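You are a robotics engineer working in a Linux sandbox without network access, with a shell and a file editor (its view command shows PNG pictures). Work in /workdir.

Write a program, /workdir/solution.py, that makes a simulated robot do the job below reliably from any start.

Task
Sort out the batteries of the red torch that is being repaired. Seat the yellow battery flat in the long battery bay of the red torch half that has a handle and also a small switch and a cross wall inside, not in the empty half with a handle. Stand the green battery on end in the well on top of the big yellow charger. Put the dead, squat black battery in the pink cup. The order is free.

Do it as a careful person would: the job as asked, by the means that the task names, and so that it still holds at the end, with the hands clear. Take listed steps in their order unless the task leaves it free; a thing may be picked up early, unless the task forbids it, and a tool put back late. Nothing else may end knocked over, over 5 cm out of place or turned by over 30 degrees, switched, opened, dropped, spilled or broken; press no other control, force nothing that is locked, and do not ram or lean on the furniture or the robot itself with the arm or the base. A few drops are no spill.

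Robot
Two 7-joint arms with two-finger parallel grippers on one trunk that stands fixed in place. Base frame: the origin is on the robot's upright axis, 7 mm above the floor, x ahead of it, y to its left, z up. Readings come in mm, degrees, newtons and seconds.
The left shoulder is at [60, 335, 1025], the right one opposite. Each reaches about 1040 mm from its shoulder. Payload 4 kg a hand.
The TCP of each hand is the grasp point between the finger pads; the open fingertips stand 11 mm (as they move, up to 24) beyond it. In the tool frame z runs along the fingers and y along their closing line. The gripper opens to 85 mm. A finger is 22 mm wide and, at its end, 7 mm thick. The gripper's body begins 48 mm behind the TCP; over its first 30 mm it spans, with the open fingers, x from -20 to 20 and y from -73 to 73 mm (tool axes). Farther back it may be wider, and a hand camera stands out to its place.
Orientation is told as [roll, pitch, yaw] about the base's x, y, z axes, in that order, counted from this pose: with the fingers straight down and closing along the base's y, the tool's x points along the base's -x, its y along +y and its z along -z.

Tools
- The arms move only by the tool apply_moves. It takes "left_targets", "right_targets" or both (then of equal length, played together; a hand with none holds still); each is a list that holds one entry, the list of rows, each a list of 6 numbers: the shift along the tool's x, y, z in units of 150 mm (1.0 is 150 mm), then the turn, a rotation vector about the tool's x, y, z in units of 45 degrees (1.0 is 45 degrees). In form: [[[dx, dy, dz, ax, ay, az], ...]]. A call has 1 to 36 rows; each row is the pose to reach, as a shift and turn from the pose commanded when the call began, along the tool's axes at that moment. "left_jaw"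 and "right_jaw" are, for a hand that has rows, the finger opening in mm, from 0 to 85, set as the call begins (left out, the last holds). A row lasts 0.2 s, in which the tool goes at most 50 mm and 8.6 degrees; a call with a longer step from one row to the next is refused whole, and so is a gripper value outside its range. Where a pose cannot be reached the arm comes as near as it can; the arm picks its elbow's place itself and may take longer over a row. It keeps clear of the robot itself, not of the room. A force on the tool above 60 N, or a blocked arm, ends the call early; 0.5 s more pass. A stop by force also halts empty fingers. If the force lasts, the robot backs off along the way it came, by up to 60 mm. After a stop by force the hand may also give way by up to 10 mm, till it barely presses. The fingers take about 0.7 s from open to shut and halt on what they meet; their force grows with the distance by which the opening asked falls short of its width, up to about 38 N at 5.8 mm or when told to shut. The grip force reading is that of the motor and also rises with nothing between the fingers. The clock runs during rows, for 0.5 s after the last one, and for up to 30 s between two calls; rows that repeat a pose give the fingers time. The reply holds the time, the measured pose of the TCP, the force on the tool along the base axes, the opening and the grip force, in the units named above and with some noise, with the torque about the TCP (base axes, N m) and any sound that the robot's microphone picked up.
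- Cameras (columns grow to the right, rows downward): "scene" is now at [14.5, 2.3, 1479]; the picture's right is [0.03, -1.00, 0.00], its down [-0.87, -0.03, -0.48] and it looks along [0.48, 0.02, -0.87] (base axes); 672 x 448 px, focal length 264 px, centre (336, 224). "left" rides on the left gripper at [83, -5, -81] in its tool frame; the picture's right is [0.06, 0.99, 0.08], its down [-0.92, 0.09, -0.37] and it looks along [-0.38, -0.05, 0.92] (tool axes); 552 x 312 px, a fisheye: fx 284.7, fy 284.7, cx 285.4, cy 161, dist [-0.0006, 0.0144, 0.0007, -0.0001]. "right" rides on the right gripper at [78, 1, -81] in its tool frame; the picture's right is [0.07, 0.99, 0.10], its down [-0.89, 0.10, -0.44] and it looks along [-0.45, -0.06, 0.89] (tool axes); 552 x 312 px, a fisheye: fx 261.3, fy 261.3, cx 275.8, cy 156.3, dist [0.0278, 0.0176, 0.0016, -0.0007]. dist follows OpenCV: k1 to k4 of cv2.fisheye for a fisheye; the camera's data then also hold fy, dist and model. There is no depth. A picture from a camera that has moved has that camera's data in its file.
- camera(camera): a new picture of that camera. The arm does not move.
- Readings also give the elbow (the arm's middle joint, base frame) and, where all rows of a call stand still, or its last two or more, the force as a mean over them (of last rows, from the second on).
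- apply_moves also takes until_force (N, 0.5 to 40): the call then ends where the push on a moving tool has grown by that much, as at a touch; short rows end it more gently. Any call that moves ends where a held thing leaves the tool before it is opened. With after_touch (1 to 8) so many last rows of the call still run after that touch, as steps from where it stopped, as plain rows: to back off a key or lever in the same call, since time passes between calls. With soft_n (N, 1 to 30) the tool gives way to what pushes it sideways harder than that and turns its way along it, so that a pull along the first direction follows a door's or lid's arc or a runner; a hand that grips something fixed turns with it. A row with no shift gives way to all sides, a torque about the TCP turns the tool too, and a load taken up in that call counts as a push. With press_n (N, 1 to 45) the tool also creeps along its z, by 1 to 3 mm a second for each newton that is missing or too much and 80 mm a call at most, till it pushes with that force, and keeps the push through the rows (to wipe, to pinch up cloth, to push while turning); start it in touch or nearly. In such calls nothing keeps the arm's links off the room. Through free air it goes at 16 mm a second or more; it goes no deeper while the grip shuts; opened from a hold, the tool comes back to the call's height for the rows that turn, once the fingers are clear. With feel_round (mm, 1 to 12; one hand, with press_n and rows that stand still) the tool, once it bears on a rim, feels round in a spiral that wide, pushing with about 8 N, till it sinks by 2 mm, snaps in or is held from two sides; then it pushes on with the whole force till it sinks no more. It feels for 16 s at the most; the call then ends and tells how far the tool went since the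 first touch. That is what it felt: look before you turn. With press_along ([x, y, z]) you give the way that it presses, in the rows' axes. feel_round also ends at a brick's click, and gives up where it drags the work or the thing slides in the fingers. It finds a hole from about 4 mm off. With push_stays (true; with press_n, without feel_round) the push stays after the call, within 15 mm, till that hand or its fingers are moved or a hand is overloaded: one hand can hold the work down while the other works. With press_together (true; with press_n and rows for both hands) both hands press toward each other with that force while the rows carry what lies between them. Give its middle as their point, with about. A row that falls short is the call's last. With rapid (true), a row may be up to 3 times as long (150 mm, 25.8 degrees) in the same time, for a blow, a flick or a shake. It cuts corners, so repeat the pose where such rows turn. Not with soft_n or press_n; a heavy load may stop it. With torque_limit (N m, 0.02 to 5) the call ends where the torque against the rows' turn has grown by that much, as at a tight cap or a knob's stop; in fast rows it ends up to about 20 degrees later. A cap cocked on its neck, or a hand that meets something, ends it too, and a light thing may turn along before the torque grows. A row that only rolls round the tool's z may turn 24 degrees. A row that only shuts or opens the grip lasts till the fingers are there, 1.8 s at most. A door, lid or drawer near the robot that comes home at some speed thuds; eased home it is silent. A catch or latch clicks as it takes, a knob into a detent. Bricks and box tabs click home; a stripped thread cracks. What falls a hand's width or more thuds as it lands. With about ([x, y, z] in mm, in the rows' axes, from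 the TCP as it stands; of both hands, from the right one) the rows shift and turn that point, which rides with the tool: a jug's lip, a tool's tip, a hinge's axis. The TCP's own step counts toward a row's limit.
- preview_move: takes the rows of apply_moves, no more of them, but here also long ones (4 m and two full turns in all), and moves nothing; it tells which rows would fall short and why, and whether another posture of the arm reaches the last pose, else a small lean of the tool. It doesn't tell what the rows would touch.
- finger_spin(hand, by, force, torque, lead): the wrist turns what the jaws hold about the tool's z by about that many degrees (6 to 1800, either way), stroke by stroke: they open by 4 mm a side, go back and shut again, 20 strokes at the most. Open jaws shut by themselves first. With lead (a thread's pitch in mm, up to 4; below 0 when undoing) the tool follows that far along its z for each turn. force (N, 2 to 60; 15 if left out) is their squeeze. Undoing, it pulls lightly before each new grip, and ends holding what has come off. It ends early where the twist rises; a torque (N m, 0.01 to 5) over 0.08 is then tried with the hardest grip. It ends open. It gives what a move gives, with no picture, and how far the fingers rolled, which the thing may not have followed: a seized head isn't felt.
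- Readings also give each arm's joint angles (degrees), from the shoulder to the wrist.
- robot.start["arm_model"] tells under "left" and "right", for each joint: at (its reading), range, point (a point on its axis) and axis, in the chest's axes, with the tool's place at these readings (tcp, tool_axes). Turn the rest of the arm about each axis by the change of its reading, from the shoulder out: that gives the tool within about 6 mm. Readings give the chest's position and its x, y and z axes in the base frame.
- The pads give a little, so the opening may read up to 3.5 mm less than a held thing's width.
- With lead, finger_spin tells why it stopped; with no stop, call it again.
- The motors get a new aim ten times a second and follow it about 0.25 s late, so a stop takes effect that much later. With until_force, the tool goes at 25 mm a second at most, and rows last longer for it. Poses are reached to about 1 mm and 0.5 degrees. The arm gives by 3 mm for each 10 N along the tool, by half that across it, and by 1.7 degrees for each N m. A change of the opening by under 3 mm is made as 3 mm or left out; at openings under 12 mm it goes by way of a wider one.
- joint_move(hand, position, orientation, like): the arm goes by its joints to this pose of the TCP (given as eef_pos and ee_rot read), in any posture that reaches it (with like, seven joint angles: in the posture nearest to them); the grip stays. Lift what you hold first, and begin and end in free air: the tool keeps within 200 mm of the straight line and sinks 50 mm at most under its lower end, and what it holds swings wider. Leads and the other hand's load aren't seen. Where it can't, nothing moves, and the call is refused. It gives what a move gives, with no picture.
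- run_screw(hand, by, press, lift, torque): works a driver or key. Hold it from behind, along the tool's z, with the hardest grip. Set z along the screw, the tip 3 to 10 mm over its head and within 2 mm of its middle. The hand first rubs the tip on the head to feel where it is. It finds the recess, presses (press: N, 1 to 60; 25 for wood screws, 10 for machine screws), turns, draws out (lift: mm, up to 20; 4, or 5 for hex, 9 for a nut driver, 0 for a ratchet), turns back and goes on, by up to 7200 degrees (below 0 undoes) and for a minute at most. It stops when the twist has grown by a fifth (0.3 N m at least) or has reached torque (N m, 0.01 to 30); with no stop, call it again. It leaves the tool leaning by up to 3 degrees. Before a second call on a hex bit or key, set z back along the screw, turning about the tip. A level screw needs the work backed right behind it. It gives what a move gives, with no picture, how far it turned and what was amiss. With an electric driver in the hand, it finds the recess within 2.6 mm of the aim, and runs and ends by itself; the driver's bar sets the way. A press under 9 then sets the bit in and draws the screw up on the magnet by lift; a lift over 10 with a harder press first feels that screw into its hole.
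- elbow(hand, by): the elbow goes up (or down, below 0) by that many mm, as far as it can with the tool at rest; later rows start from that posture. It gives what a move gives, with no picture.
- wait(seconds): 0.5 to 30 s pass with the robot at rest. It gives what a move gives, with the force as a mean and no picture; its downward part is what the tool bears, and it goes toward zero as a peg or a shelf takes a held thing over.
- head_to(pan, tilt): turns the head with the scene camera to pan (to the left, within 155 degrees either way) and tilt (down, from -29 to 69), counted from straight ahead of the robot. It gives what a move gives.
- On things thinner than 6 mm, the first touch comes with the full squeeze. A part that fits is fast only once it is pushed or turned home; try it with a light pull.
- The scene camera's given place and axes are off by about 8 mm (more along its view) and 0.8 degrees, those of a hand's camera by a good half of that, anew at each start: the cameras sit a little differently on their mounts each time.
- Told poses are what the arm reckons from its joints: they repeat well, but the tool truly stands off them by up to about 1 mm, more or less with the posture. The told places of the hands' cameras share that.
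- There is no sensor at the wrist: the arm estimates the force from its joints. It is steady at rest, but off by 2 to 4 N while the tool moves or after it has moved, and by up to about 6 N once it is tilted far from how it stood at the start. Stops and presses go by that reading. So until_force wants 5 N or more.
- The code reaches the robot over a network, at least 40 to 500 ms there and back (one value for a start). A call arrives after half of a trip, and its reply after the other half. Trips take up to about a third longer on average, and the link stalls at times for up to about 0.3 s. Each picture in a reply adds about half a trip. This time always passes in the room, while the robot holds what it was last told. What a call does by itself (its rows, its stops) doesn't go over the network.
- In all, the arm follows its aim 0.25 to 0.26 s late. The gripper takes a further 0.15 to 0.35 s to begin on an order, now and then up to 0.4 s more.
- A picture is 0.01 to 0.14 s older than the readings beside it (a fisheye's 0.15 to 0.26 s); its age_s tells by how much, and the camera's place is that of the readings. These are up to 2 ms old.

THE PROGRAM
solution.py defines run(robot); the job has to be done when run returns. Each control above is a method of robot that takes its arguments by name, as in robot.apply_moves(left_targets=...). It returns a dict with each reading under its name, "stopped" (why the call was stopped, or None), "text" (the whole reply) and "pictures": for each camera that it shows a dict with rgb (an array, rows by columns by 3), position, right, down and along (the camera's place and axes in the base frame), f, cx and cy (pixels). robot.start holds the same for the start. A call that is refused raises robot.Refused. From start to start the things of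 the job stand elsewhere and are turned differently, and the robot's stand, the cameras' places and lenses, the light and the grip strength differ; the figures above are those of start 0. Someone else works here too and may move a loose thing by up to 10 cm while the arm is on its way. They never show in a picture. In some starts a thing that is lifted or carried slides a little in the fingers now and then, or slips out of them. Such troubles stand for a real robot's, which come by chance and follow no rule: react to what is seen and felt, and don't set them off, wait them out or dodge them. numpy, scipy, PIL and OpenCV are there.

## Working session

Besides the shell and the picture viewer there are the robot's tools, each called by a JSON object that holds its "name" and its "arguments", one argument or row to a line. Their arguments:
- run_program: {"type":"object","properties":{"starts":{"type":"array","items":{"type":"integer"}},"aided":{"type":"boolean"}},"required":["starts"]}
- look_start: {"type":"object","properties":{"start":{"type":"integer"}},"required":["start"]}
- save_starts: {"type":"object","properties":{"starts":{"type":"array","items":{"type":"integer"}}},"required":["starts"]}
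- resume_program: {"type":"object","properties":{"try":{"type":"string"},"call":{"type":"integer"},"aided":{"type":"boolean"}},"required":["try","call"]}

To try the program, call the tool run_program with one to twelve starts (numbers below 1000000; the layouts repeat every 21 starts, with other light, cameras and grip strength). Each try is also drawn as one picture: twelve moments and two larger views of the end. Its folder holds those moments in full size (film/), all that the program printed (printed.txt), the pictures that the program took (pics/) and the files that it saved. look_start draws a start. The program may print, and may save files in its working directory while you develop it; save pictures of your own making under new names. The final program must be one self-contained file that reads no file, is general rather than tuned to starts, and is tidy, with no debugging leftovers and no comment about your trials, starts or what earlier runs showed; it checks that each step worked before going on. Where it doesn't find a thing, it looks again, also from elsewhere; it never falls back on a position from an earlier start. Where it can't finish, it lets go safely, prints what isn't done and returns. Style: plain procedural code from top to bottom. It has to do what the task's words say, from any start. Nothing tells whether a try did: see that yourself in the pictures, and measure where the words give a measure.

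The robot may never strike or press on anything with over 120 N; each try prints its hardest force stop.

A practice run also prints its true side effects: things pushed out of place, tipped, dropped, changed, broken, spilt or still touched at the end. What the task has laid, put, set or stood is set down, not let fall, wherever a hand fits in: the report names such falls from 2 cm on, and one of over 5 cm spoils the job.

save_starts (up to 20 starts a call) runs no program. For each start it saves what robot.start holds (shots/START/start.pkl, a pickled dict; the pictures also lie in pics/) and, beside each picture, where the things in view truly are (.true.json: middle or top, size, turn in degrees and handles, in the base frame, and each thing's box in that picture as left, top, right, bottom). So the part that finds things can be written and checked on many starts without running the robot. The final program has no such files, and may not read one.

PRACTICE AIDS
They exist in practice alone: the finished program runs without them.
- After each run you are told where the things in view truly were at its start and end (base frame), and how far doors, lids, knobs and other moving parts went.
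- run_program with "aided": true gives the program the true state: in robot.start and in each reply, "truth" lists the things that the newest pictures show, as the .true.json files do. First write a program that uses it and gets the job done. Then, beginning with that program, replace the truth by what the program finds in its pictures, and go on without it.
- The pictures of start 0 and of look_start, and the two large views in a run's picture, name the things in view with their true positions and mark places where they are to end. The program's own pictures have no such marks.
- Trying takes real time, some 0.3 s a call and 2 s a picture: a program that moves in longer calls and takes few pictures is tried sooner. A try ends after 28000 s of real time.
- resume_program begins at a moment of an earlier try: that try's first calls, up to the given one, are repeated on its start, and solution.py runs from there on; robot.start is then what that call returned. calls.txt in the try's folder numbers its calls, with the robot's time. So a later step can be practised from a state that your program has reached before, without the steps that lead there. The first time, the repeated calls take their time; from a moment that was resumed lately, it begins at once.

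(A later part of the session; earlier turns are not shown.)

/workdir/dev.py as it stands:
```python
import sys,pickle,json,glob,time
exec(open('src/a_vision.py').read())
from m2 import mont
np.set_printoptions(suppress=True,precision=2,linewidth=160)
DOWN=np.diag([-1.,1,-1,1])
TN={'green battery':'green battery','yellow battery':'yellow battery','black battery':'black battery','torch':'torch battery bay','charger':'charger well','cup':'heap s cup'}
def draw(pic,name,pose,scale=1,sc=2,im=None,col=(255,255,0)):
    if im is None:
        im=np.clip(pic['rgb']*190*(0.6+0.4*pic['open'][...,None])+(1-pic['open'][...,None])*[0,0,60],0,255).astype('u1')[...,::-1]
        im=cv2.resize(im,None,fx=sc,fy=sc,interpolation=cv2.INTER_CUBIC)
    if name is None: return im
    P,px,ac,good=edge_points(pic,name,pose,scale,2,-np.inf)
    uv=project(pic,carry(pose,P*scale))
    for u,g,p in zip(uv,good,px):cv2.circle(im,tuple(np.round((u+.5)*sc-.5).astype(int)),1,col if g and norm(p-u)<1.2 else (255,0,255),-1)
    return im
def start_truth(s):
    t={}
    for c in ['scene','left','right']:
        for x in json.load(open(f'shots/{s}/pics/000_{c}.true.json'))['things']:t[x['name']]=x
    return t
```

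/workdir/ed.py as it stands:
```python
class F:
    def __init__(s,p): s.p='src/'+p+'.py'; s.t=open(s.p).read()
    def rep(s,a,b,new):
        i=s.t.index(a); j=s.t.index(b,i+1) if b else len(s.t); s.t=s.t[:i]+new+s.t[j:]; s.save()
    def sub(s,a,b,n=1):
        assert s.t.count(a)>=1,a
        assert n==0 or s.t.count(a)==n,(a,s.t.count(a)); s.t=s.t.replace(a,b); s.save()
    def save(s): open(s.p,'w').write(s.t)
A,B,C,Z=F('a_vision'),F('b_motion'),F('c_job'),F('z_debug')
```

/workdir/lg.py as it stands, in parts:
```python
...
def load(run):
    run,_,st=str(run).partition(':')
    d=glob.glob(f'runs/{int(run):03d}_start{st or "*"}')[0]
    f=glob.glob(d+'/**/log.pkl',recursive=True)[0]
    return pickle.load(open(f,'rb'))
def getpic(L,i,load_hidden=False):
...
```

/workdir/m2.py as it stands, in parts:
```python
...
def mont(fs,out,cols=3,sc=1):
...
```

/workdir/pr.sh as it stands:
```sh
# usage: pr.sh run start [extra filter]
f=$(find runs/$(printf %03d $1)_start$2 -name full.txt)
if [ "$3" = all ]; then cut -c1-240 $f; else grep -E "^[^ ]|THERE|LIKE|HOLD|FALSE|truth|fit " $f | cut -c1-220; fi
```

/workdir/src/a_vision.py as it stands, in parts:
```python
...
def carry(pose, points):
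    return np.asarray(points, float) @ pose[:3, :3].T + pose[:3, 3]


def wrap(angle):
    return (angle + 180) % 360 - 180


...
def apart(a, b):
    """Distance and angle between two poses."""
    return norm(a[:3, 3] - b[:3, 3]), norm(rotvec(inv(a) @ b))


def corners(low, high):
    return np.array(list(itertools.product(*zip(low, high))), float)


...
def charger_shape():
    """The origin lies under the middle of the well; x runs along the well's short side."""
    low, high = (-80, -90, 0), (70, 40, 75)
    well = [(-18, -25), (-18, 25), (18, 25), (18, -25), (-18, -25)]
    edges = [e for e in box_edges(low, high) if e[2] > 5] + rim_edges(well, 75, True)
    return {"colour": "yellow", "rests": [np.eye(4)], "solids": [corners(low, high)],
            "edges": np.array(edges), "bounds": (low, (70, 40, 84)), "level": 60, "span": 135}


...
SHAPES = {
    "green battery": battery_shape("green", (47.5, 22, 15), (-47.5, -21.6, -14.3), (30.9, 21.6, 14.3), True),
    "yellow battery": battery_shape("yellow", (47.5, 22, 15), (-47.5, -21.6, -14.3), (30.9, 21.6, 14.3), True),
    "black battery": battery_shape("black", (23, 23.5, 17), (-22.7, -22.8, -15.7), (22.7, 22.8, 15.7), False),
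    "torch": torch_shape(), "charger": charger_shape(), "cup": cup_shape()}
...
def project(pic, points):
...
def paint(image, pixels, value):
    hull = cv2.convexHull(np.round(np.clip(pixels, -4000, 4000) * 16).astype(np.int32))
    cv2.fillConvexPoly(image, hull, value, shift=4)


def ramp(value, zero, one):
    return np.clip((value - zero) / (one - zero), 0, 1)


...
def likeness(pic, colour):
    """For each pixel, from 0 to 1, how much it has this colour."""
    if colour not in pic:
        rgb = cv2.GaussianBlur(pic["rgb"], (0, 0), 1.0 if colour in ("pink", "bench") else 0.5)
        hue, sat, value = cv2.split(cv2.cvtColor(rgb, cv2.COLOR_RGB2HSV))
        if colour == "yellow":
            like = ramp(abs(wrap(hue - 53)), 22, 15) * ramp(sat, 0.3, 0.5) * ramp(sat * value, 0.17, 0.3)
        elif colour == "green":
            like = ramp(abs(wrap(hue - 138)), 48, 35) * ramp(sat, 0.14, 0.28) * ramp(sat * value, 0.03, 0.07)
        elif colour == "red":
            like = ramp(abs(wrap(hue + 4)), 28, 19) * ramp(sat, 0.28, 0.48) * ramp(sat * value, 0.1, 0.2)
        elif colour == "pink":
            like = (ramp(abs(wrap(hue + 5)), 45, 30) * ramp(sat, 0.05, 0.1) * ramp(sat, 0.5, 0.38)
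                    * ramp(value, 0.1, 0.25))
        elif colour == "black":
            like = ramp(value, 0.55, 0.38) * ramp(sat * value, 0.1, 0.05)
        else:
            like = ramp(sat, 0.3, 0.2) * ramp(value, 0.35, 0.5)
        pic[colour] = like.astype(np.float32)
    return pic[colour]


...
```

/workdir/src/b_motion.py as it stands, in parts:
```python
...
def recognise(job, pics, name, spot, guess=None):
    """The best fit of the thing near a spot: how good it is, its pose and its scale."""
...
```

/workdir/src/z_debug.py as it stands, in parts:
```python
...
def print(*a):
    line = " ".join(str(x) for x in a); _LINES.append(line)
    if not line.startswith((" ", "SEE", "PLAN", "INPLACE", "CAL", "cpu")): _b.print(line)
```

View /workdir/v/a.png

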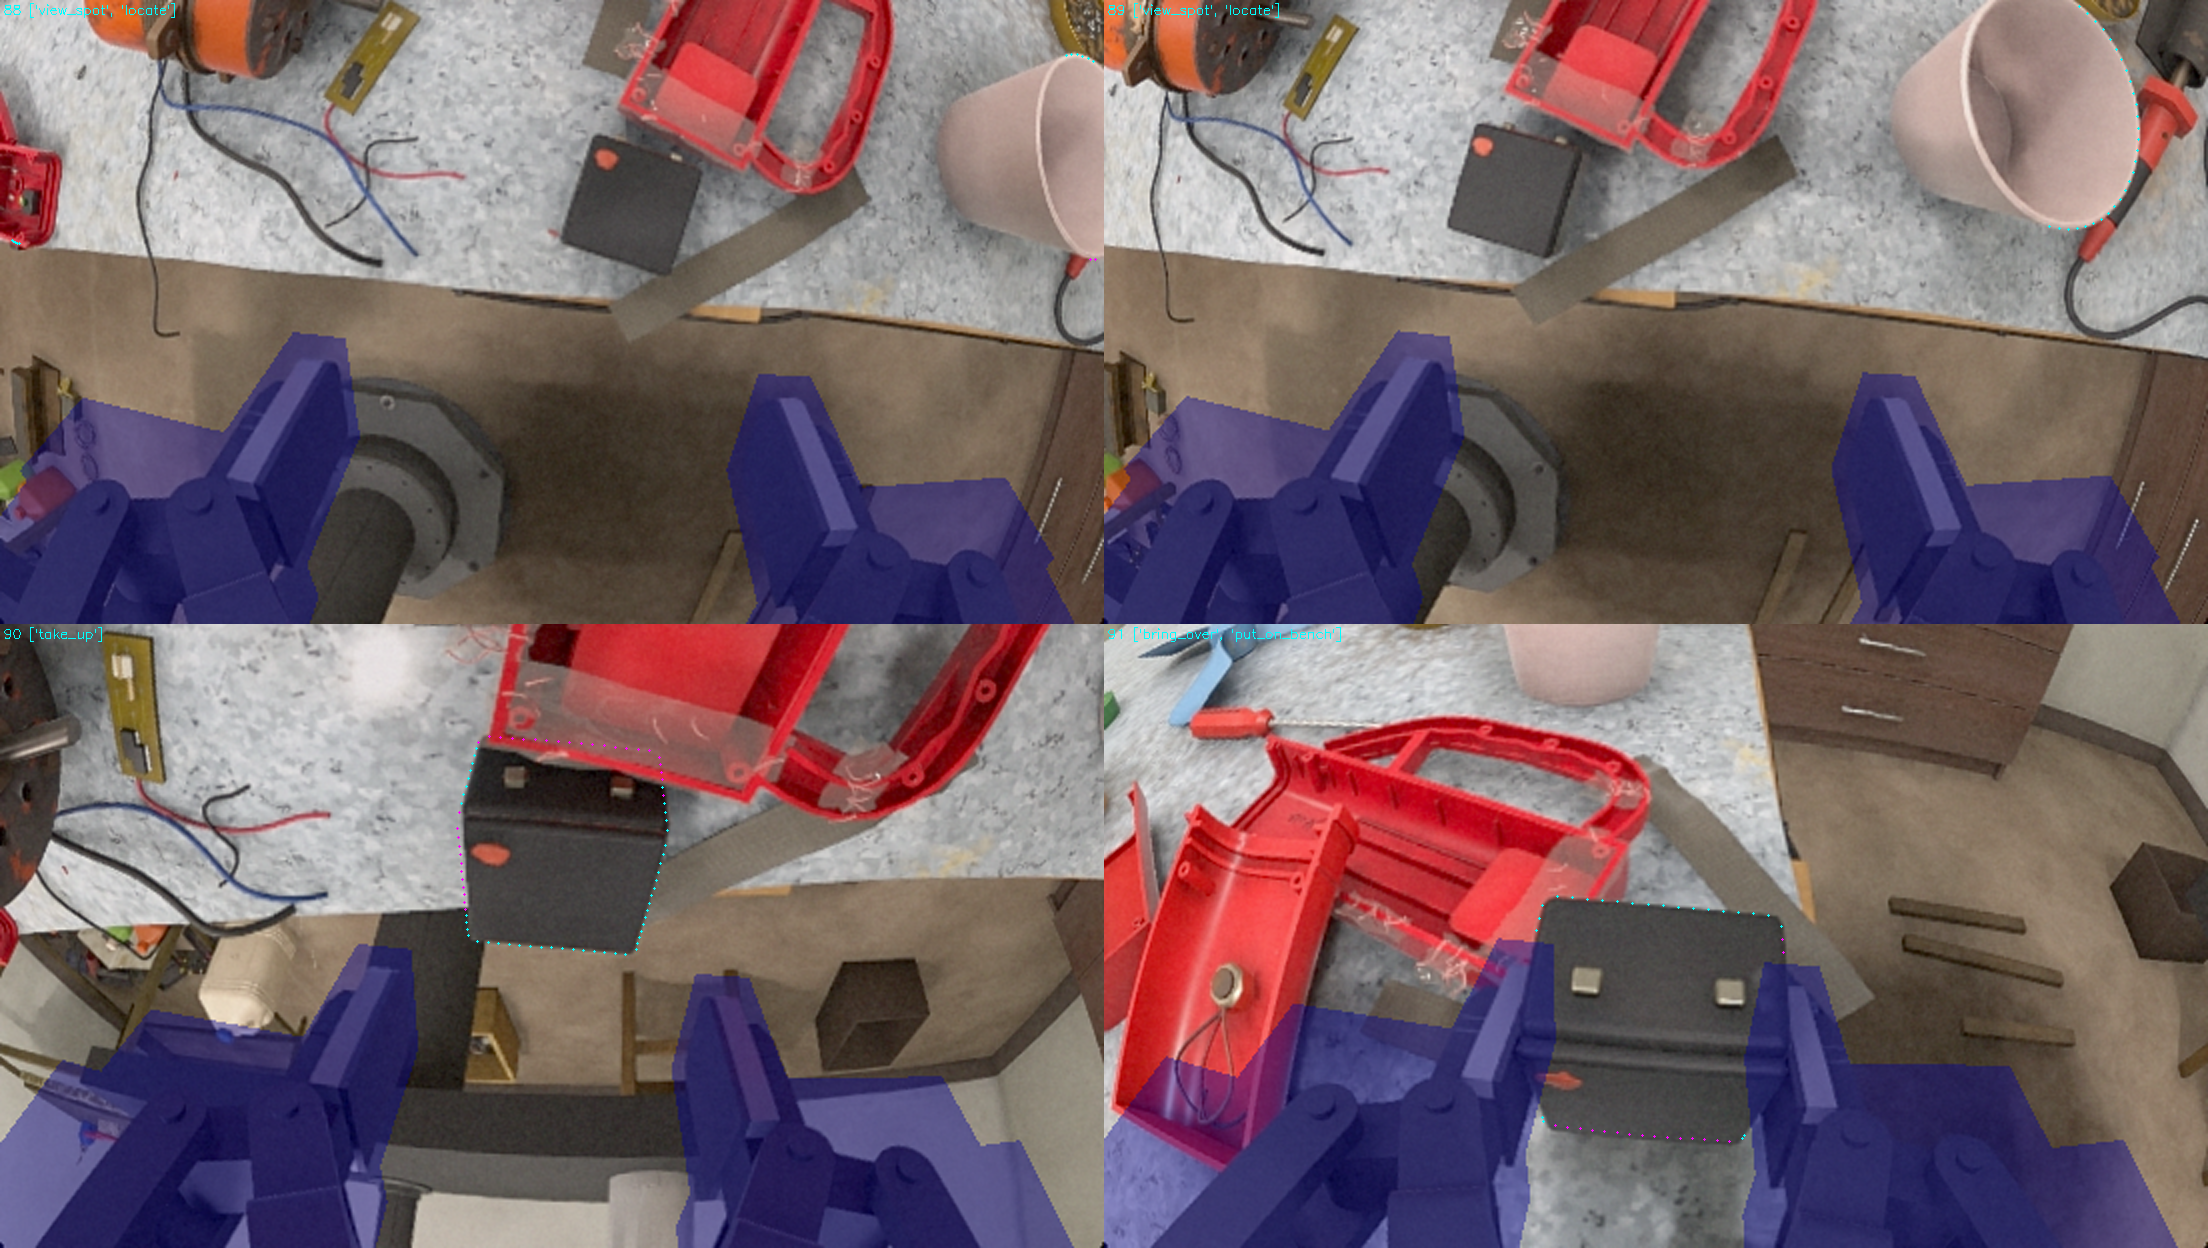

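```bash
cd /workdir && bash pr.sh 14 6 | sed -n '1,/INPLACE green battery True/p' | cut -c1-200; bash pr.sh 14 8 | sed -n '/INPLACE yellow battery True/,/INPLACE black battery True/p' | cut -c1-200 | head -40; ls runs/014_start7 runs/014_start7/film
```

```text
CAL 754.0 (756, 4867) 756.19 [[-6.53, 2.57, 1.42, -0.28, -0.5, 0.38], [-0.01, -1.01, -2.85, 0.23, 0.04, -0.4]]
SEE charger [17, 18] [623.1 555.4 756.2] (0.875, <[664.  572.1 756.2] yaw-64.0 upz+ lean0.0>, 0.995)
INPLACE green battery False 
SEE green battery [19, 20] [600.1 250.6 771.2] (0.98, <[604.5 248.9 771.2] yaw-18.2 upz+ lean0.0>, 1)
PLAN {cost:3.88, hand:left, grip:<[-34.2   0.   11.2] yaw0.0 upz- lean35.0>, width:44, goal:<[ 0.   0.  79.5] yaw180.0 upx- lean0.0>, name:green battery, target:charger, height:105}
     truth 21 green b [604 248 771] -18 0; charger [665 570 787] -66 
   THERE green battery p21 True 77/80 76/80 76/80 77/80 77/80 d[-1.   1.6  0.3] r0.3 <[603.5 250.5 771.5] yaw-17.9 upz+ lean0.0>
     truth 22 green b [666 566 903] -65 98; charger [665 570 787] -66 
   HOLD green battery p22 None 50/54 51/56 38/54 52/55 32/52 7/62 15/41 d[-1.3  0.2  4.1] r[  0.  -10.1  -0. ] <[666.1 568.2 902.1] yaw115.7 upx- lean10.1>
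   THERE charger p22 True 98/101 97/102 90/101 99/101 92/102 d[ 1.2 -0.4 -0.5] r-0.2 <[665.2 571.7 755.6] yaw-64.2 upz+ lean0.0>
SEE charger [23, 24] [665.2 571.7 755.6] (0.706, <[663.8 572.2 756.2] yaw-64.1 upz+ lean0.0>, 0.996)
   fit is_in_place green battery pics[23, 24] (<[663.9 572.2 835.7] yaw-64.1 upx- lean0.1>, 1, 28/64) d[ 0.1  0.1 -0. ] r[ 0.1  0.  -0. ]
   fit is_in_place green battery pics[23, 24] (<[663.9 572.2 835.7] yaw115.9 upx- lean0.1>, 1, 28/64) d[ 0.1  0.1 -0. ] r[ 0.1  0.  -0. ]
INPLACE green battery False 
SEE green battery [25, 26] [665.2 571.3 834.2] (0.602, <[665.2 595.4 771.2] yaw25.8 upz+ lean0.0>, 0.963)
PLAN {cost:157, hand:left, grip:<[-33.5   0.   11.7] yaw0.0 upz- lean30.0>, width:44, goal:<[ 0.   0.  79.5] yaw180.0 upx- lean0.0>, name:green battery, target:charger, height:105}
  mv c114 t218.2 go<cross l [635.  580.8 835.9] e[ 1.  -0.   9.7] 0.5 j[-39  42 -25  99  62  19 -56] F[-3.6, 0.1, 15.8] w85.5 FALSE  
  mv c115 t219.7 go<cross l [636.  580.8 906.3] e[-0.6  0.2 -9.8] 0.5 j[-45  39 -35  95  55  28 -47] F[-0.1, 1.2, 3.2] w85.2 FALSE  
SEE charger [27, 28] [663.8 572.2 756.2] (0.708, <[664.  572.3 756.2] yaw-64.1 upz+ lean0.0>, 0.995)
   fit is_in_place green battery pics[27, 28] (<[662.4 576.  835.3] yaw-64.2 upx- lean0.7>, 1, 64/64) d[-1.6  3.8 -0.4] r[-0.6 -0.3 -0.1]
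INPLACE green battery True 
INPLACE yellow battery True 
SEE cup [33, 34] [ 556. -512.  762.] (0.898, <[ 557.  -544.5  762. ] yaw-1.3 upz+ lean0.0>, 0.997)
INPLACE black battery False (0, 1, 0.543)
SEE black battery [35, 36] [ 542. -288.  785.] (0.701, <[ 547.6 -317.   776.5] yaw-16.3 upz+ lean3.3>, 1)
PLAN None
PLAN {cost:6.3, hand:right, grip:<[ 9.   0.  13.7] yaw0.0 upz- lean30.0>, width:47, goal:<[ 557.6 -257.   785. ] yaw90.0 upx+ lean0.0>, name:black battery, target:None, height:50}
     truth 37 black b [ 549 -317  779] -106 0; heap s  [ 557 -544  766] -107 
   THERE black battery p37 True 44/80 48/80 42/80 42/80 47/80 d[-2.8  0.9  0.2] r-0.4 <[ 544.8 -316.   776.7] yaw-16.7 upz+ lean3.3>
     truth 38 black b [ 558 -255  813] 177 90; heap s  [ 557 -544  766] -107 
   HOLD black battery p38 None 14/20 19/44 14/19 19/43 8/28 0/19 7/17 d[ 0.7  0.7 -1.9] r[-0.   0.1  0. ] <[ 557.  -255.8  811.3] yaw90.0 upx+ lean0.1>
  mv c196 t445.3 lower<put_on_bench r [ 558.3 -244.6  789.4] e[ 0.3  0.4 26.8] 0.1 j[  36   66    3   67   42   89 -142] F[-1.8, -0.3, -2.3] w48.0 FALSE stopped in row 3 (right hand): TOUCH 
     truth 39 black b [ 547 -316  802] -106 0; heap s  [ 557 -544  766] -107 
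   HOLD black battery p39 None 14/21 29/39 12/19 27/44 0/27 14/18 13/19 d[ 1.   0.2 -5.7] r[ -0.  -12.5   0. ] <[ 548.3 -317.3  806.2] yaw-16.1 upz+ lean12.5>
  mv c206 t467.1 lower<put_on_bench r [ 546.7 -316.2  782.3] e[ 0.3  0.  14.5] 0.2 j[-2 51  0 77 -8 67 -8] F[-1.6, 0.8, 1.0] w48.0 FALSE stopped in row 7 (right hand): TOUCH 
SEE cup [40, 41] [ 557.  -544.5  762. ] (0.94, <[ 556.8 -544.2  762. ] yaw-0.6 upz+ lean0.0>, 0.999)
INPLACE black battery False (0, 1, 0.463)
SEE black battery [42, 43] [ 545.2 -316.1  788.3] (0.863, <[ 544.7 -314.4  779. ] yaw-13.8 upz+ lean0.0>, 0.995)
PLAN None
PLAN {cost:5.59, hand:right, grip:<[ 9.7 -0.  13.2] yaw180.0 upz- lean35.0>, width:47, goal:<[ 554.7 -254.4  785. ] yaw-120.0 upx+ lean0.0>, name:black battery, target:None, height:50}
     truth 44 black b [ 546 -315  779] -104 1; heap s  [ 557 -544  766] -107 
   THERE black battery p44 True 52/60 52/60 52/60 52/60 53/60 d[-0.1  0.2 -0.6] r-0.1 <[ 544.6 -314.2  778.4] yaw-13.9 upz+ lean0.0>
     truth 45 black b [ 554 -255  811] -29 90; heap s  [ 557 -544  766] -107 
   HOLD black battery p45 None 28/33 28/34 15/17 20/21 22/49 26/45 27/41 d[-0.4  0.1  1.3] r[-0.  -0.1 -0. ] <[ 555.  -253.3  809.7] yaw-120.2 upx+ lean0.1>
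  mv c240 t547.1 lower<put_on_bench r [ 547.6 -267.   792.1] e[-0.4  0.2  5.2] 0.3 j[-23  52   0 116 -88  54 -13] F[-2.0, 0.0, 3.2] w47.2 FALSE stopped in row 10 (right hand): TOUCH 
SEE cup [46, 47] [ 556.8 -544.2  762. ] (0.894, <[ 556.9 -544.3  762. ] yaw-0.1 upz+ lean0.0>, 0.999)
INPLACE black battery False (0, 1, 0.469)
SEE black battery [48, 49] [ 554.5 -254.2  786.1] (0.933, <[ 553.  -258.2  785. ] yaw-119.5 upx+ lean0.0>, 1.02)
PLAN {cost:0.228, hand:right, grip:<[34.4  0.  -0. ] yaw-90.0 upy+ lean0.0>, width:34, goal:<[ 0.  0. 27.] yaw-120.0 upx+ lean0.0>, name:black battery, target:cup, height:110}
     truth 50 black b [ 554 -257  787] -30 94; heap s  [ 557 -544  766] -107 
   THERE black battery p50 True 46/80 46/80 47/80 45/80 37/80 d[-0.7  0.8 -0.4] r0.1 <[ 552.3 -257.4  784.6] yaw-119.4 upx+ lean0.0>
     truth 51 black b [ 558 -543  897] -30 94; heap s  [ 557 -544  766] -107 
   HOLD black battery p51 None 27/50 10/18 20/47 0/12 10/46 0/22 0/30 d[-0.5 -0.5  0.9] r[ 0.  -0.1 -0. ] <[ 556.5 -542.9  893.9] yaw-119.9 upx+ lean0.1>
   THERE cup p51 True 24/27 24/27 24/27 24/27 24/27 d[-0.4 -0.7  0.3] r0.0 <[ 556.5 -545.   762.3] yaw-0.1 upz+ lean0.0>
SEE cup [52, 53] [ 556.5 -545.   762.3] (0.879, <[ 557.2 -547.4  762. ] yaw-1.4 upz+ lean0.0>, 0.998)
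INPLACE black battery True (0.976, 0.31, 0.178)
INPLACE yellow battery True 
SEE cup [58, 59] [ 557.2 -547.4  762. ] (0.902, <[ 557.  -547.4  762. ] yaw-1.1 upz+ lean0.0>, 0.998)
INPLACE black battery True (0.972, 0.331, 0.176)
runs/014_start7:
calls.txt
film
film.png
full.txt
log.pkl
pics
printed.txt
solution.py

runs/014_start7/film:
00_0s.png
01_36s.png
02_82s.png
03_131s.png
04_195s.png
05_254s.png
06_352s.png
07_485s.png
08_671s.png
09_783s.png
10_916s.png
11_1038s.png
```

View /workdir/runs/014_start7/film.png

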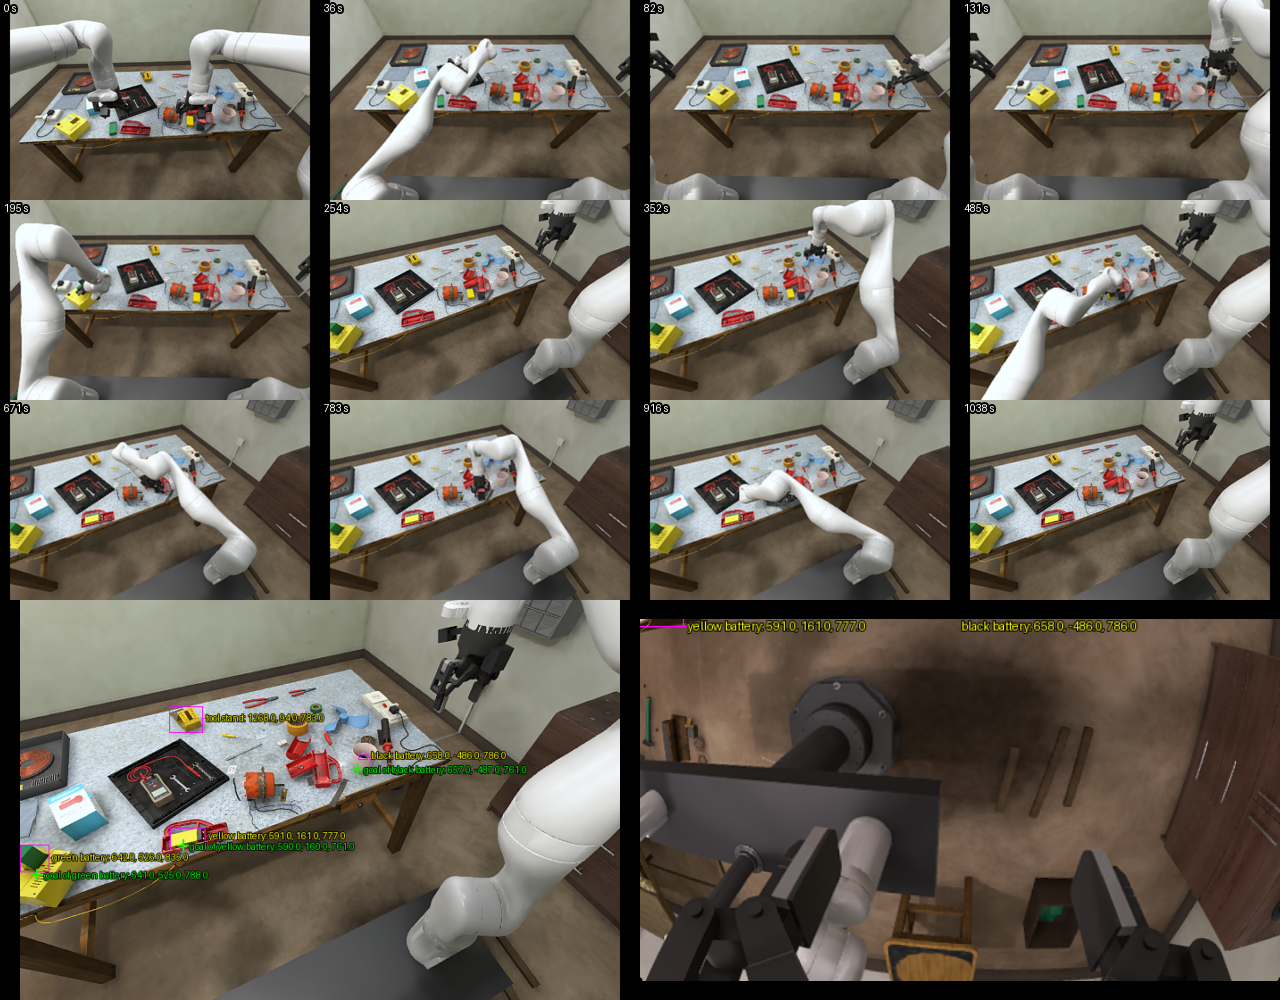

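```bash
cd /workdir && cat hm.py; python3 hm.py 14:7; bash pr.sh 14 7 | grep -E "PLAN .*black|put_on_bench" | cut -c1-200 | tail -8
```

```text
exec(open('lg.py').read())
ims=[]
for r in sys.argv[1:]:
    L=load(r);J=L['job'];H=J['heights'];o=J['heights origin']
    y,x=np.meshgrid(np.arange(850,-750,-1.),np.arange(820,400,-1.))
    g=np.stack([x,y,0*x+J['bench']],-1)
    h=cv2.remap(H,((x-o[0])/8).astype('f4'),((y-o[1])/8).astype('f4'),cv2.INTER_NEAREST)
    pic=getpic(L,0);rgb=np.clip(resample(pic['rgb'],project(pic,g))*200,0,255).astype('u1')[...,::-1]
    c=cv2.applyColorMap((h*255/110).astype('u1'),cv2.COLORMAP_JET)
    ims.append(np.where(h[...,None]>0,(rgb*.4+c*.6).astype('u1'),rgb))
mont(ims,'v/a.png',1,0.9)
  mv c449 t760.8 lower<put_on_bench r [ 604.6 -246.8  783.3] e[-0.9  0.6 17.7] 0.7 j[  35   76    3   52   46   96 -138] F[-1.3, -0.1, -0.5] w46.9 FALSE stopped in row 6 (right hand): TOUCH 
  mv c460 t780.1 lower<put_on_bench r [ 599.2 -292.2  784.3] e[-0.3 -0.2  4.1] 0.1 j[  1  63   0  52  -4  87 -10] F[0.6, 0.1, 1.0] w46.9 FALSE stopped in row 10 (right hand): TOUCH 
PLAN {cost:6.11, hand:right, grip:<[ 8.2  0.  14.1] yaw0.0 upz- lean25.0>, width:47, goal:<[ 602.8 -260.6  779.9] yaw90.0 upx+ lean0.0>, name:black battery, target:None, height:50}
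  mv c493 t840.6 lower<put_on_bench r [ 603.1 -247.   783.9] e[-0.4 -0.3 15.8] 0.3 j[  35   76    3   52   47   96 -138] F[1.2, 0.3, -4.1] w46.9 FALSE stopped in row 7 (right hand): TOUCH 
  mv c504 t859.8 lower<put_on_bench r [ 598.7 -292.   783.9] e[-0.2  0.2  4.5] 0.2 j[  1  64   0  51  -5  87 -10] F[2.1, -1.1, 0.6] w46.9 FALSE stopped in row 10 (right hand): TOUCH 
PLAN {cost:6.03, hand:right, grip:<[ 8.2  0.  14.1] yaw0.0 upz- lean25.0>, width:47, goal:<[ 601.  -259.9  779.9] yaw90.0 upx+ lean0.0>, name:black battery, target:None, height:50}
  mv c537 t921.3 lower<put_on_bench r [ 601.2 -246.3  783.9] e[-0.4  0.2  5.1] 0.4 j[  35   77    2   52   47   96 -138] F[0.7, 1.0, 0.0] w47.2 FALSE stopped in row 10 (right hand): TOUCH 
PLAN {cost:0.13, hand:right, grip:<[34.4  0.  -0. ] yaw-90.0 upy+ lean0.0>, width:34, goal:<[ 0.  0. 27.] yaw-90.0 upx+ lean0.0>, name:black battery, target:cup, height:110}
```

View /workdir/v/a.png

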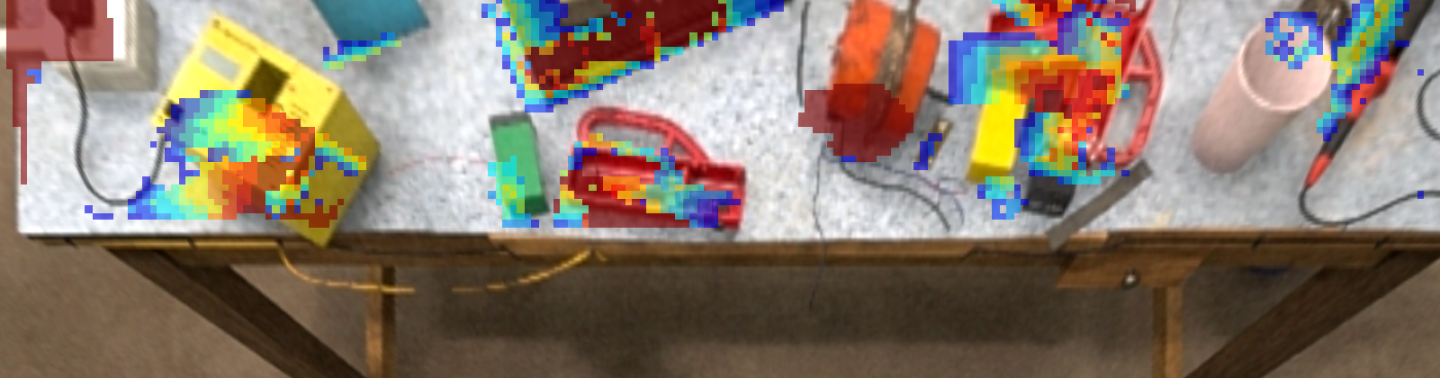

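```bash
cd /workdir && cat > t6.py <<'EOF'
exec(open('lg.py').read())
# colour stats of charger top and its surroundings
for r in ['13:2','13:3','14:1','14:4','14:5','14:6','14:7','14:8','14:9','14:10']:
    L=load(r);c=[c for c in L['calls'] if c[0]=='charger'][0];pose=c[4][1]
    out=[]
    for i in c[1]:
        pic=getpic(L,i);hsv=cv2.cvtColor(pic['rgb'],cv2.COLOR_RGB2HSV)
        m=np.zeros(hsv.shape[:2],'u1');paint(m,project(pic,carry(pose,corners((-76,-86,75),(66,-30,75)))),1)
        a=hsv[(m>0)&(pic['open']>0)]
        m2=np.zeros(hsv.shape[:2],'u1');paint(m2,project(pic,carry(pose,corners((-84,-94,0),(74,44,79)))),1)
        b=hsv[(m2==0)&(pic['open']>0)&(abs(hsv[...,0]-55)<22)&(hsv[...,1]>0.1)]
        print(r,i,'top h',np.percentile(a[:,0],[15,50,90]).round(0),'s',np.percentile(a[:,1],[10,25,50]),'v',np.percentile(a[:,2],[15,50]),'| bg n',len(b),'h',np.percentile(b[:,0],[50,90]).round(0),'s',np.percentile(b[:,1],[50,90]),'v',np.percentile(b[:,2],[50,95]),'sv',np.percentile(b[:,1]*b[:,2],[50,90]))
EOF
python3 t6.py
```

```text
13:2 17 top h [48. 50. 52.] s [0.63 0.67 0.7 ] v [1.11 1.2 ] | bg n 9789 h [39. 48.] s [0.18 0.33] v [0.39 1.1 ] sv [0.09 0.16]
13:2 18 top h [48. 50. 51.] s [0.49 0.54 0.68] v [1.17 1.24] | bg n 11109 h [38. 49.] s [0.19 0.33] v [0.32 0.97] sv [0.08 0.17]
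13:3 17 top h [50. 52. 53.] s [0.64 0.71 0.75] v [0.94 1.05] | bg n 56699 h [41. 44.] s [0.39 0.43] v [0.52 0.65] sv [0.21 0.23]
13:3 18 top h [53. 58. 59.] s [0.39 0.43 0.48] v [1.1  1.14] | bg n 42941 h [41. 44.] s [0.39 0.43] v [0.53 0.68] sv [0.21 0.23]
14:1 17 top h [46. 47. 49.] s [0.59 0.66 0.75] v [1.  1.1] | bg n 52156 h [39. 43.] s [0.32 0.36] v [0.44 0.65] sv [0.14 0.17]
14:1 18 top h [49. 52. 55.] s [0.46 0.5  0.57] v [1.09 1.13] | bg n 39058 h [39. 44.] s [0.31 0.36] v [0.43 0.65] sv [0.13 0.17]
14:4 17 top h [49. 53. 67.] s [0.43 0.56 0.74] v [1.12 1.13] | bg n 6865 h [36. 41.] s [0.29 0.4 ] v [0.39 0.84] sv [0.11 0.18]
14:4 18 top h [58. 71. 74.] s [0.34 0.37 0.41] v [1.08 1.17] | bg n 6618 h [36. 42.] s [0.28 0.4 ] v [0.45 0.87] sv [0.11 0.19]
14:5 17 top h [46. 47. 48.] s [0.64 0.7  0.78] v [0.92 1.01] | bg n 9883 h [38. 52.] s [0.25 0.39] v [0.3  0.75] sv [0.09 0.18]
14:5 18 top h [47. 51. 55.] s [0.54 0.57 0.65] v [1.01 1.09] | bg n 11270 h [38. 54.] s [0.24 0.4 ] v [0.26 0.79] sv [0.07 0.18]
14:6 17 top h [47. 51. 56.] s [0.46 0.66 0.72] v [1.06 1.09] | bg n 22738 h [34. 38.] s [0.36 0.42] v [0.42 0.68] sv [0.16 0.22]
14:6 18 top h [51. 55. 56.] s [0.33 0.36 0.43] v [1.16 1.17] | bg n 17327 h [35. 39.] s [0.36 0.43] v [0.41 0.8 ] sv [0.14 0.22]
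14:7 17 top h [59. 60. 60.] s [0.37 0.49 0.53] v [1. 1.] | bg n 1337 h [35. 45.] s [0.24 0.41] v [0.31 0.82] sv [0.09 0.19]
14:7 18 top h [59. 60. 62.] s [0.09 0.13 0.22] v [1. 1.] | bg n 1884 h [35. 45.] s [0.24 0.42] v [0.41 0.83] sv [0.12 0.24]
14:8 17 top h [48. 49. 50.] s [0.63 0.68 0.7 ] v [1.02 1.13] | bg n 13549 h [35. 43.] s [0.29 0.34] v [0.41 0.73] sv [0.12 0.18]
14:8 18 top h [49. 50. 51.] s [0.53 0.55 0.58] v [1.13 1.19] | bg n 12835 h [36. 46.] s [0.28 0.35] v [0.35 0.76] sv [0.1  0.17]
14:9 17 top h [49. 50. 51.] s [0.66 0.7  0.73] v [0.96 1.02] | bg n 34168 h [36. 45.] s [0.32 0.36] v [0.4  0.72] sv [0.13 0.16]
14:9 18 top h [51. 53. 58.] s [0.46 0.51 0.64] v [1.01 1.05] | bg n 31187 h [36. 46.] s [0.31 0.36] v [0.4  0.77] sv [0.11 0.16]
14:10 17 top h [44. 50. 52.] s [0.52 0.57 0.64] v [1.16 1.19] | bg n 40192 h [37. 41.] s [0.28 0.32] v [0.49 0.66] sv [0.14 0.17]
14:10 18 top h [44. 47. 53.] s [0.44 0.47 0.58] v [1.2  1.28] | bg n 29490 h [37. 45.] s [0.28 0.33] v [0.49 0.68] sv [0.14 0.17]
```

```bash
cd /workdir && cat > /tmp/e.py <<'EOF'
from ed import *
A.sub('''        elif colour == "green":''','''        elif colour == "glossy yellow":
            glare = ramp(abs(wrap(hue - 63)), 28, 20) * ramp(sat, 0.08, 0.2) * ramp(value, 0.85, 0.97)
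            like = np.maximum(likeness(pic, "yellow"), glare)
        elif colour == "green":''')
A.sub('''return {"colour": "yellow", "rests": [np.eye(4)], "solids": [corners(low, high)],''','''return {"colour": "glossy yellow", "rests": [np.eye(4)], "solids": [corners(low, high)],''')
EOF
PYTHONPATH=. python3 /tmp/e.py; cat > t7.py <<'EOF'
exec(open('lg.py').read())
from multiprocessing import Pool
cv2.setNumThreads(1)
name=sys.argv[1]
def one(r):
    L=load(r);J=L['job'];o=[]
    for c in [c for c in L['calls'] if c[0]==name][:6]:
        J['things']=L['pics'][c[1][0]]['things']
        m,p,s=recognise(J,[getpic(L,i,True) for i in c[1]],name,c[2],c[3])
        o.append(f"{c[4][0]:.2f}>{m:.2f}"+(f"({apart(p,c[4][1])[0]:.1f})" if p is not None and c[4][1] is not None else ''))
    return r+' '+' '.join(o)
with Pool(4) as P: print('\n'.join(P.map(one,sys.argv[2:])))
EOF
nproc; python3 t7.py charger 13:2 13:3 14:{1,4,5,6,7,8,9,10}
cat > t8.py <<'EOF'
exec(open('lg.py').read())
from multiprocessing import Pool
cv2.setNumThreads(1)
L=load('14:7');J=L['job']
def one(c):
    o=[];J['things']={};pics=[getpic(L,i,True) for i in c[1]]
    for name in SHAPES:
        m,p,s=recognise(J,pics,name,c[2],None)
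        if m>0.3:o.append(f"{name[:6]} {m:.2f} {p[:2,3].astype(int)}")
    return f"{c[2][:2]} "+' | '.join(o)
with Pool(4) as P: print('\n'.join(P.map(one,[c for c in L['calls'] if c[2][0] in (580,760)])))
EOF
python3 t8.py
```

```text
2
13:2 0.91>0.92(0.0) 0.82>0.83(0.0)
13:3 0.92>0.93(0.0) 0.79>0.82(0.0)
14:1 0.88>0.90(0.0) 0.78>0.80(0.0) 0.79>0.81(0.0)
14:4 0.88>0.93(0.0) 0.74>0.81(0.0) 0.75>0.82(0.0)
14:5 0.92>0.92(0.0) 0.82>0.82(0.0) 0.82>0.82(0.0)
14:6 0.88>0.90(0.0) 0.71>0.80(0.0) 0.71>0.79(0.0) 0.74>0.79(0.0)
14:7 0.63>0.92(0.2) 0.56>0.82(0.3) 0.55>0.82(0.4) 0.62>0.80(0.2) 0.52>0.83(0.3) 0.18>0.18(0.0)
14:8 0.90>0.90(0.0) 0.82>0.82(0.0) 0.82>0.82(0.0)
14:9 0.85>0.87(0.0) 0.83>0.88(0.0) 0.84>0.88(0.0) 0.76>0.81(0.0) 0.75>0.79(0.0) 0.75>0.80(0.0)
14:10 0.83>0.84(0.0) 0.77>0.81(0.0) 0.79>0.81(0.0)
[ 580. -700.] black  0.31 [ 652 -599]
[ 580. -500.] torch 0.53 [ 671 -325] | cup 0.83 [ 658 -488]
[ 580. -300.] yellow 0.83 [ 653 -232] | black  0.73 [ 597 -291] | torch 0.44 [ 668 -323]
[ 580. -100.] yellow 0.97 [ 654 -233]
[580. 100.] black  0.50 [721 245] | torch 0.92 [592 157]
[580. 300.] torch 0.93 [591 157]
[580. 700.] yellow 0.45 [601 604] | charge 0.65 [641 525]
[ 760. -700.] black  0.57 [ 818 -684]
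[ 760. -500.] black  0.42 [ 755 -648] | cup 0.88 [ 657 -488]
[ 760. -300.] yellow 0.97 [ 654 -234]
[ 760. -100.] yellow 0.95 [ 654 -233] | black  0.56 [814  15]
[760. 100.] black  0.46 [820  23]
[760. 300.] black  0.62 [722 249]
[760. 500.] green  0.38 [603 510] | yellow 0.44 [651 495] | charge 0.77 [640 526]
[760. 700.] yellow 0.44 [682 575] | black  0.58 [743 747] | charge 0.73 [641 525]
```

```bash
cd /workdir && cat > t9.py <<'EOF'
exec(open('lg.py').read())
name=sys.argv[1];ims=[]
for r in sys.argv[2:]:
    r,_,k=r.partition('/')
    L=load(r);J=L['job'];c=[c for c in L['calls'] if c[0]==name][int(k or 0)]
    J['things']=L['pics'][c[1][0]]['things'];pics=[getpic(L,i,True) for i in c[1]]
    m,p,s=recognise(J,pics,name,c[2],c[3]);print(r,m,p[:3,3],s,p[2,:3])
    for pic in pics:
        im=draw(dict(pic,rgb=np.maximum(pic['rgb'],0)**0.6),None,None,sc=4);draw(pic,name,p,s,4,im)
        u=(project(pic,p[:3,3])*4).astype(int);im=cv2.copyMakeBorder(im,190,190,190,190,0)
        ims.append(im[u[1]:u[1]+380,u[0]:u[0]+380])
mont(ims,'v/a.png',4)
EOF
python3 t9.py "black battery" 14:8 14:7/2 14:10 14:5 14:4 14:9
```

```text
14:8 0.7013427995310889 [ 547.61 -316.97  776.5 ] 1.0 [0.   0.06 1.  ]
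14:7 0.7610278538862864 [ 594.24 -290.7   773.95] 0.9969127789623701 [-0. -0.  1.]
14:10 0.7960546350479125 [ 532.84 -232.02  774.83] 0.9838576875453618 [ 0. -0.  1.]
14:5 0.8138991827434963 [ 582.65 -200.39  777.11] 0.9868158122107124 [ 0. -0.  1.]
14:4 0.8498089226881662 [ 596.16 -196.16  779.52] 0.9879633287768155 [0. 0. 1.]
14:9 0.728855807463328 [ 566.92 -206.03  778.57] 0.9921501378874938 [-0. -0.  1.]
```

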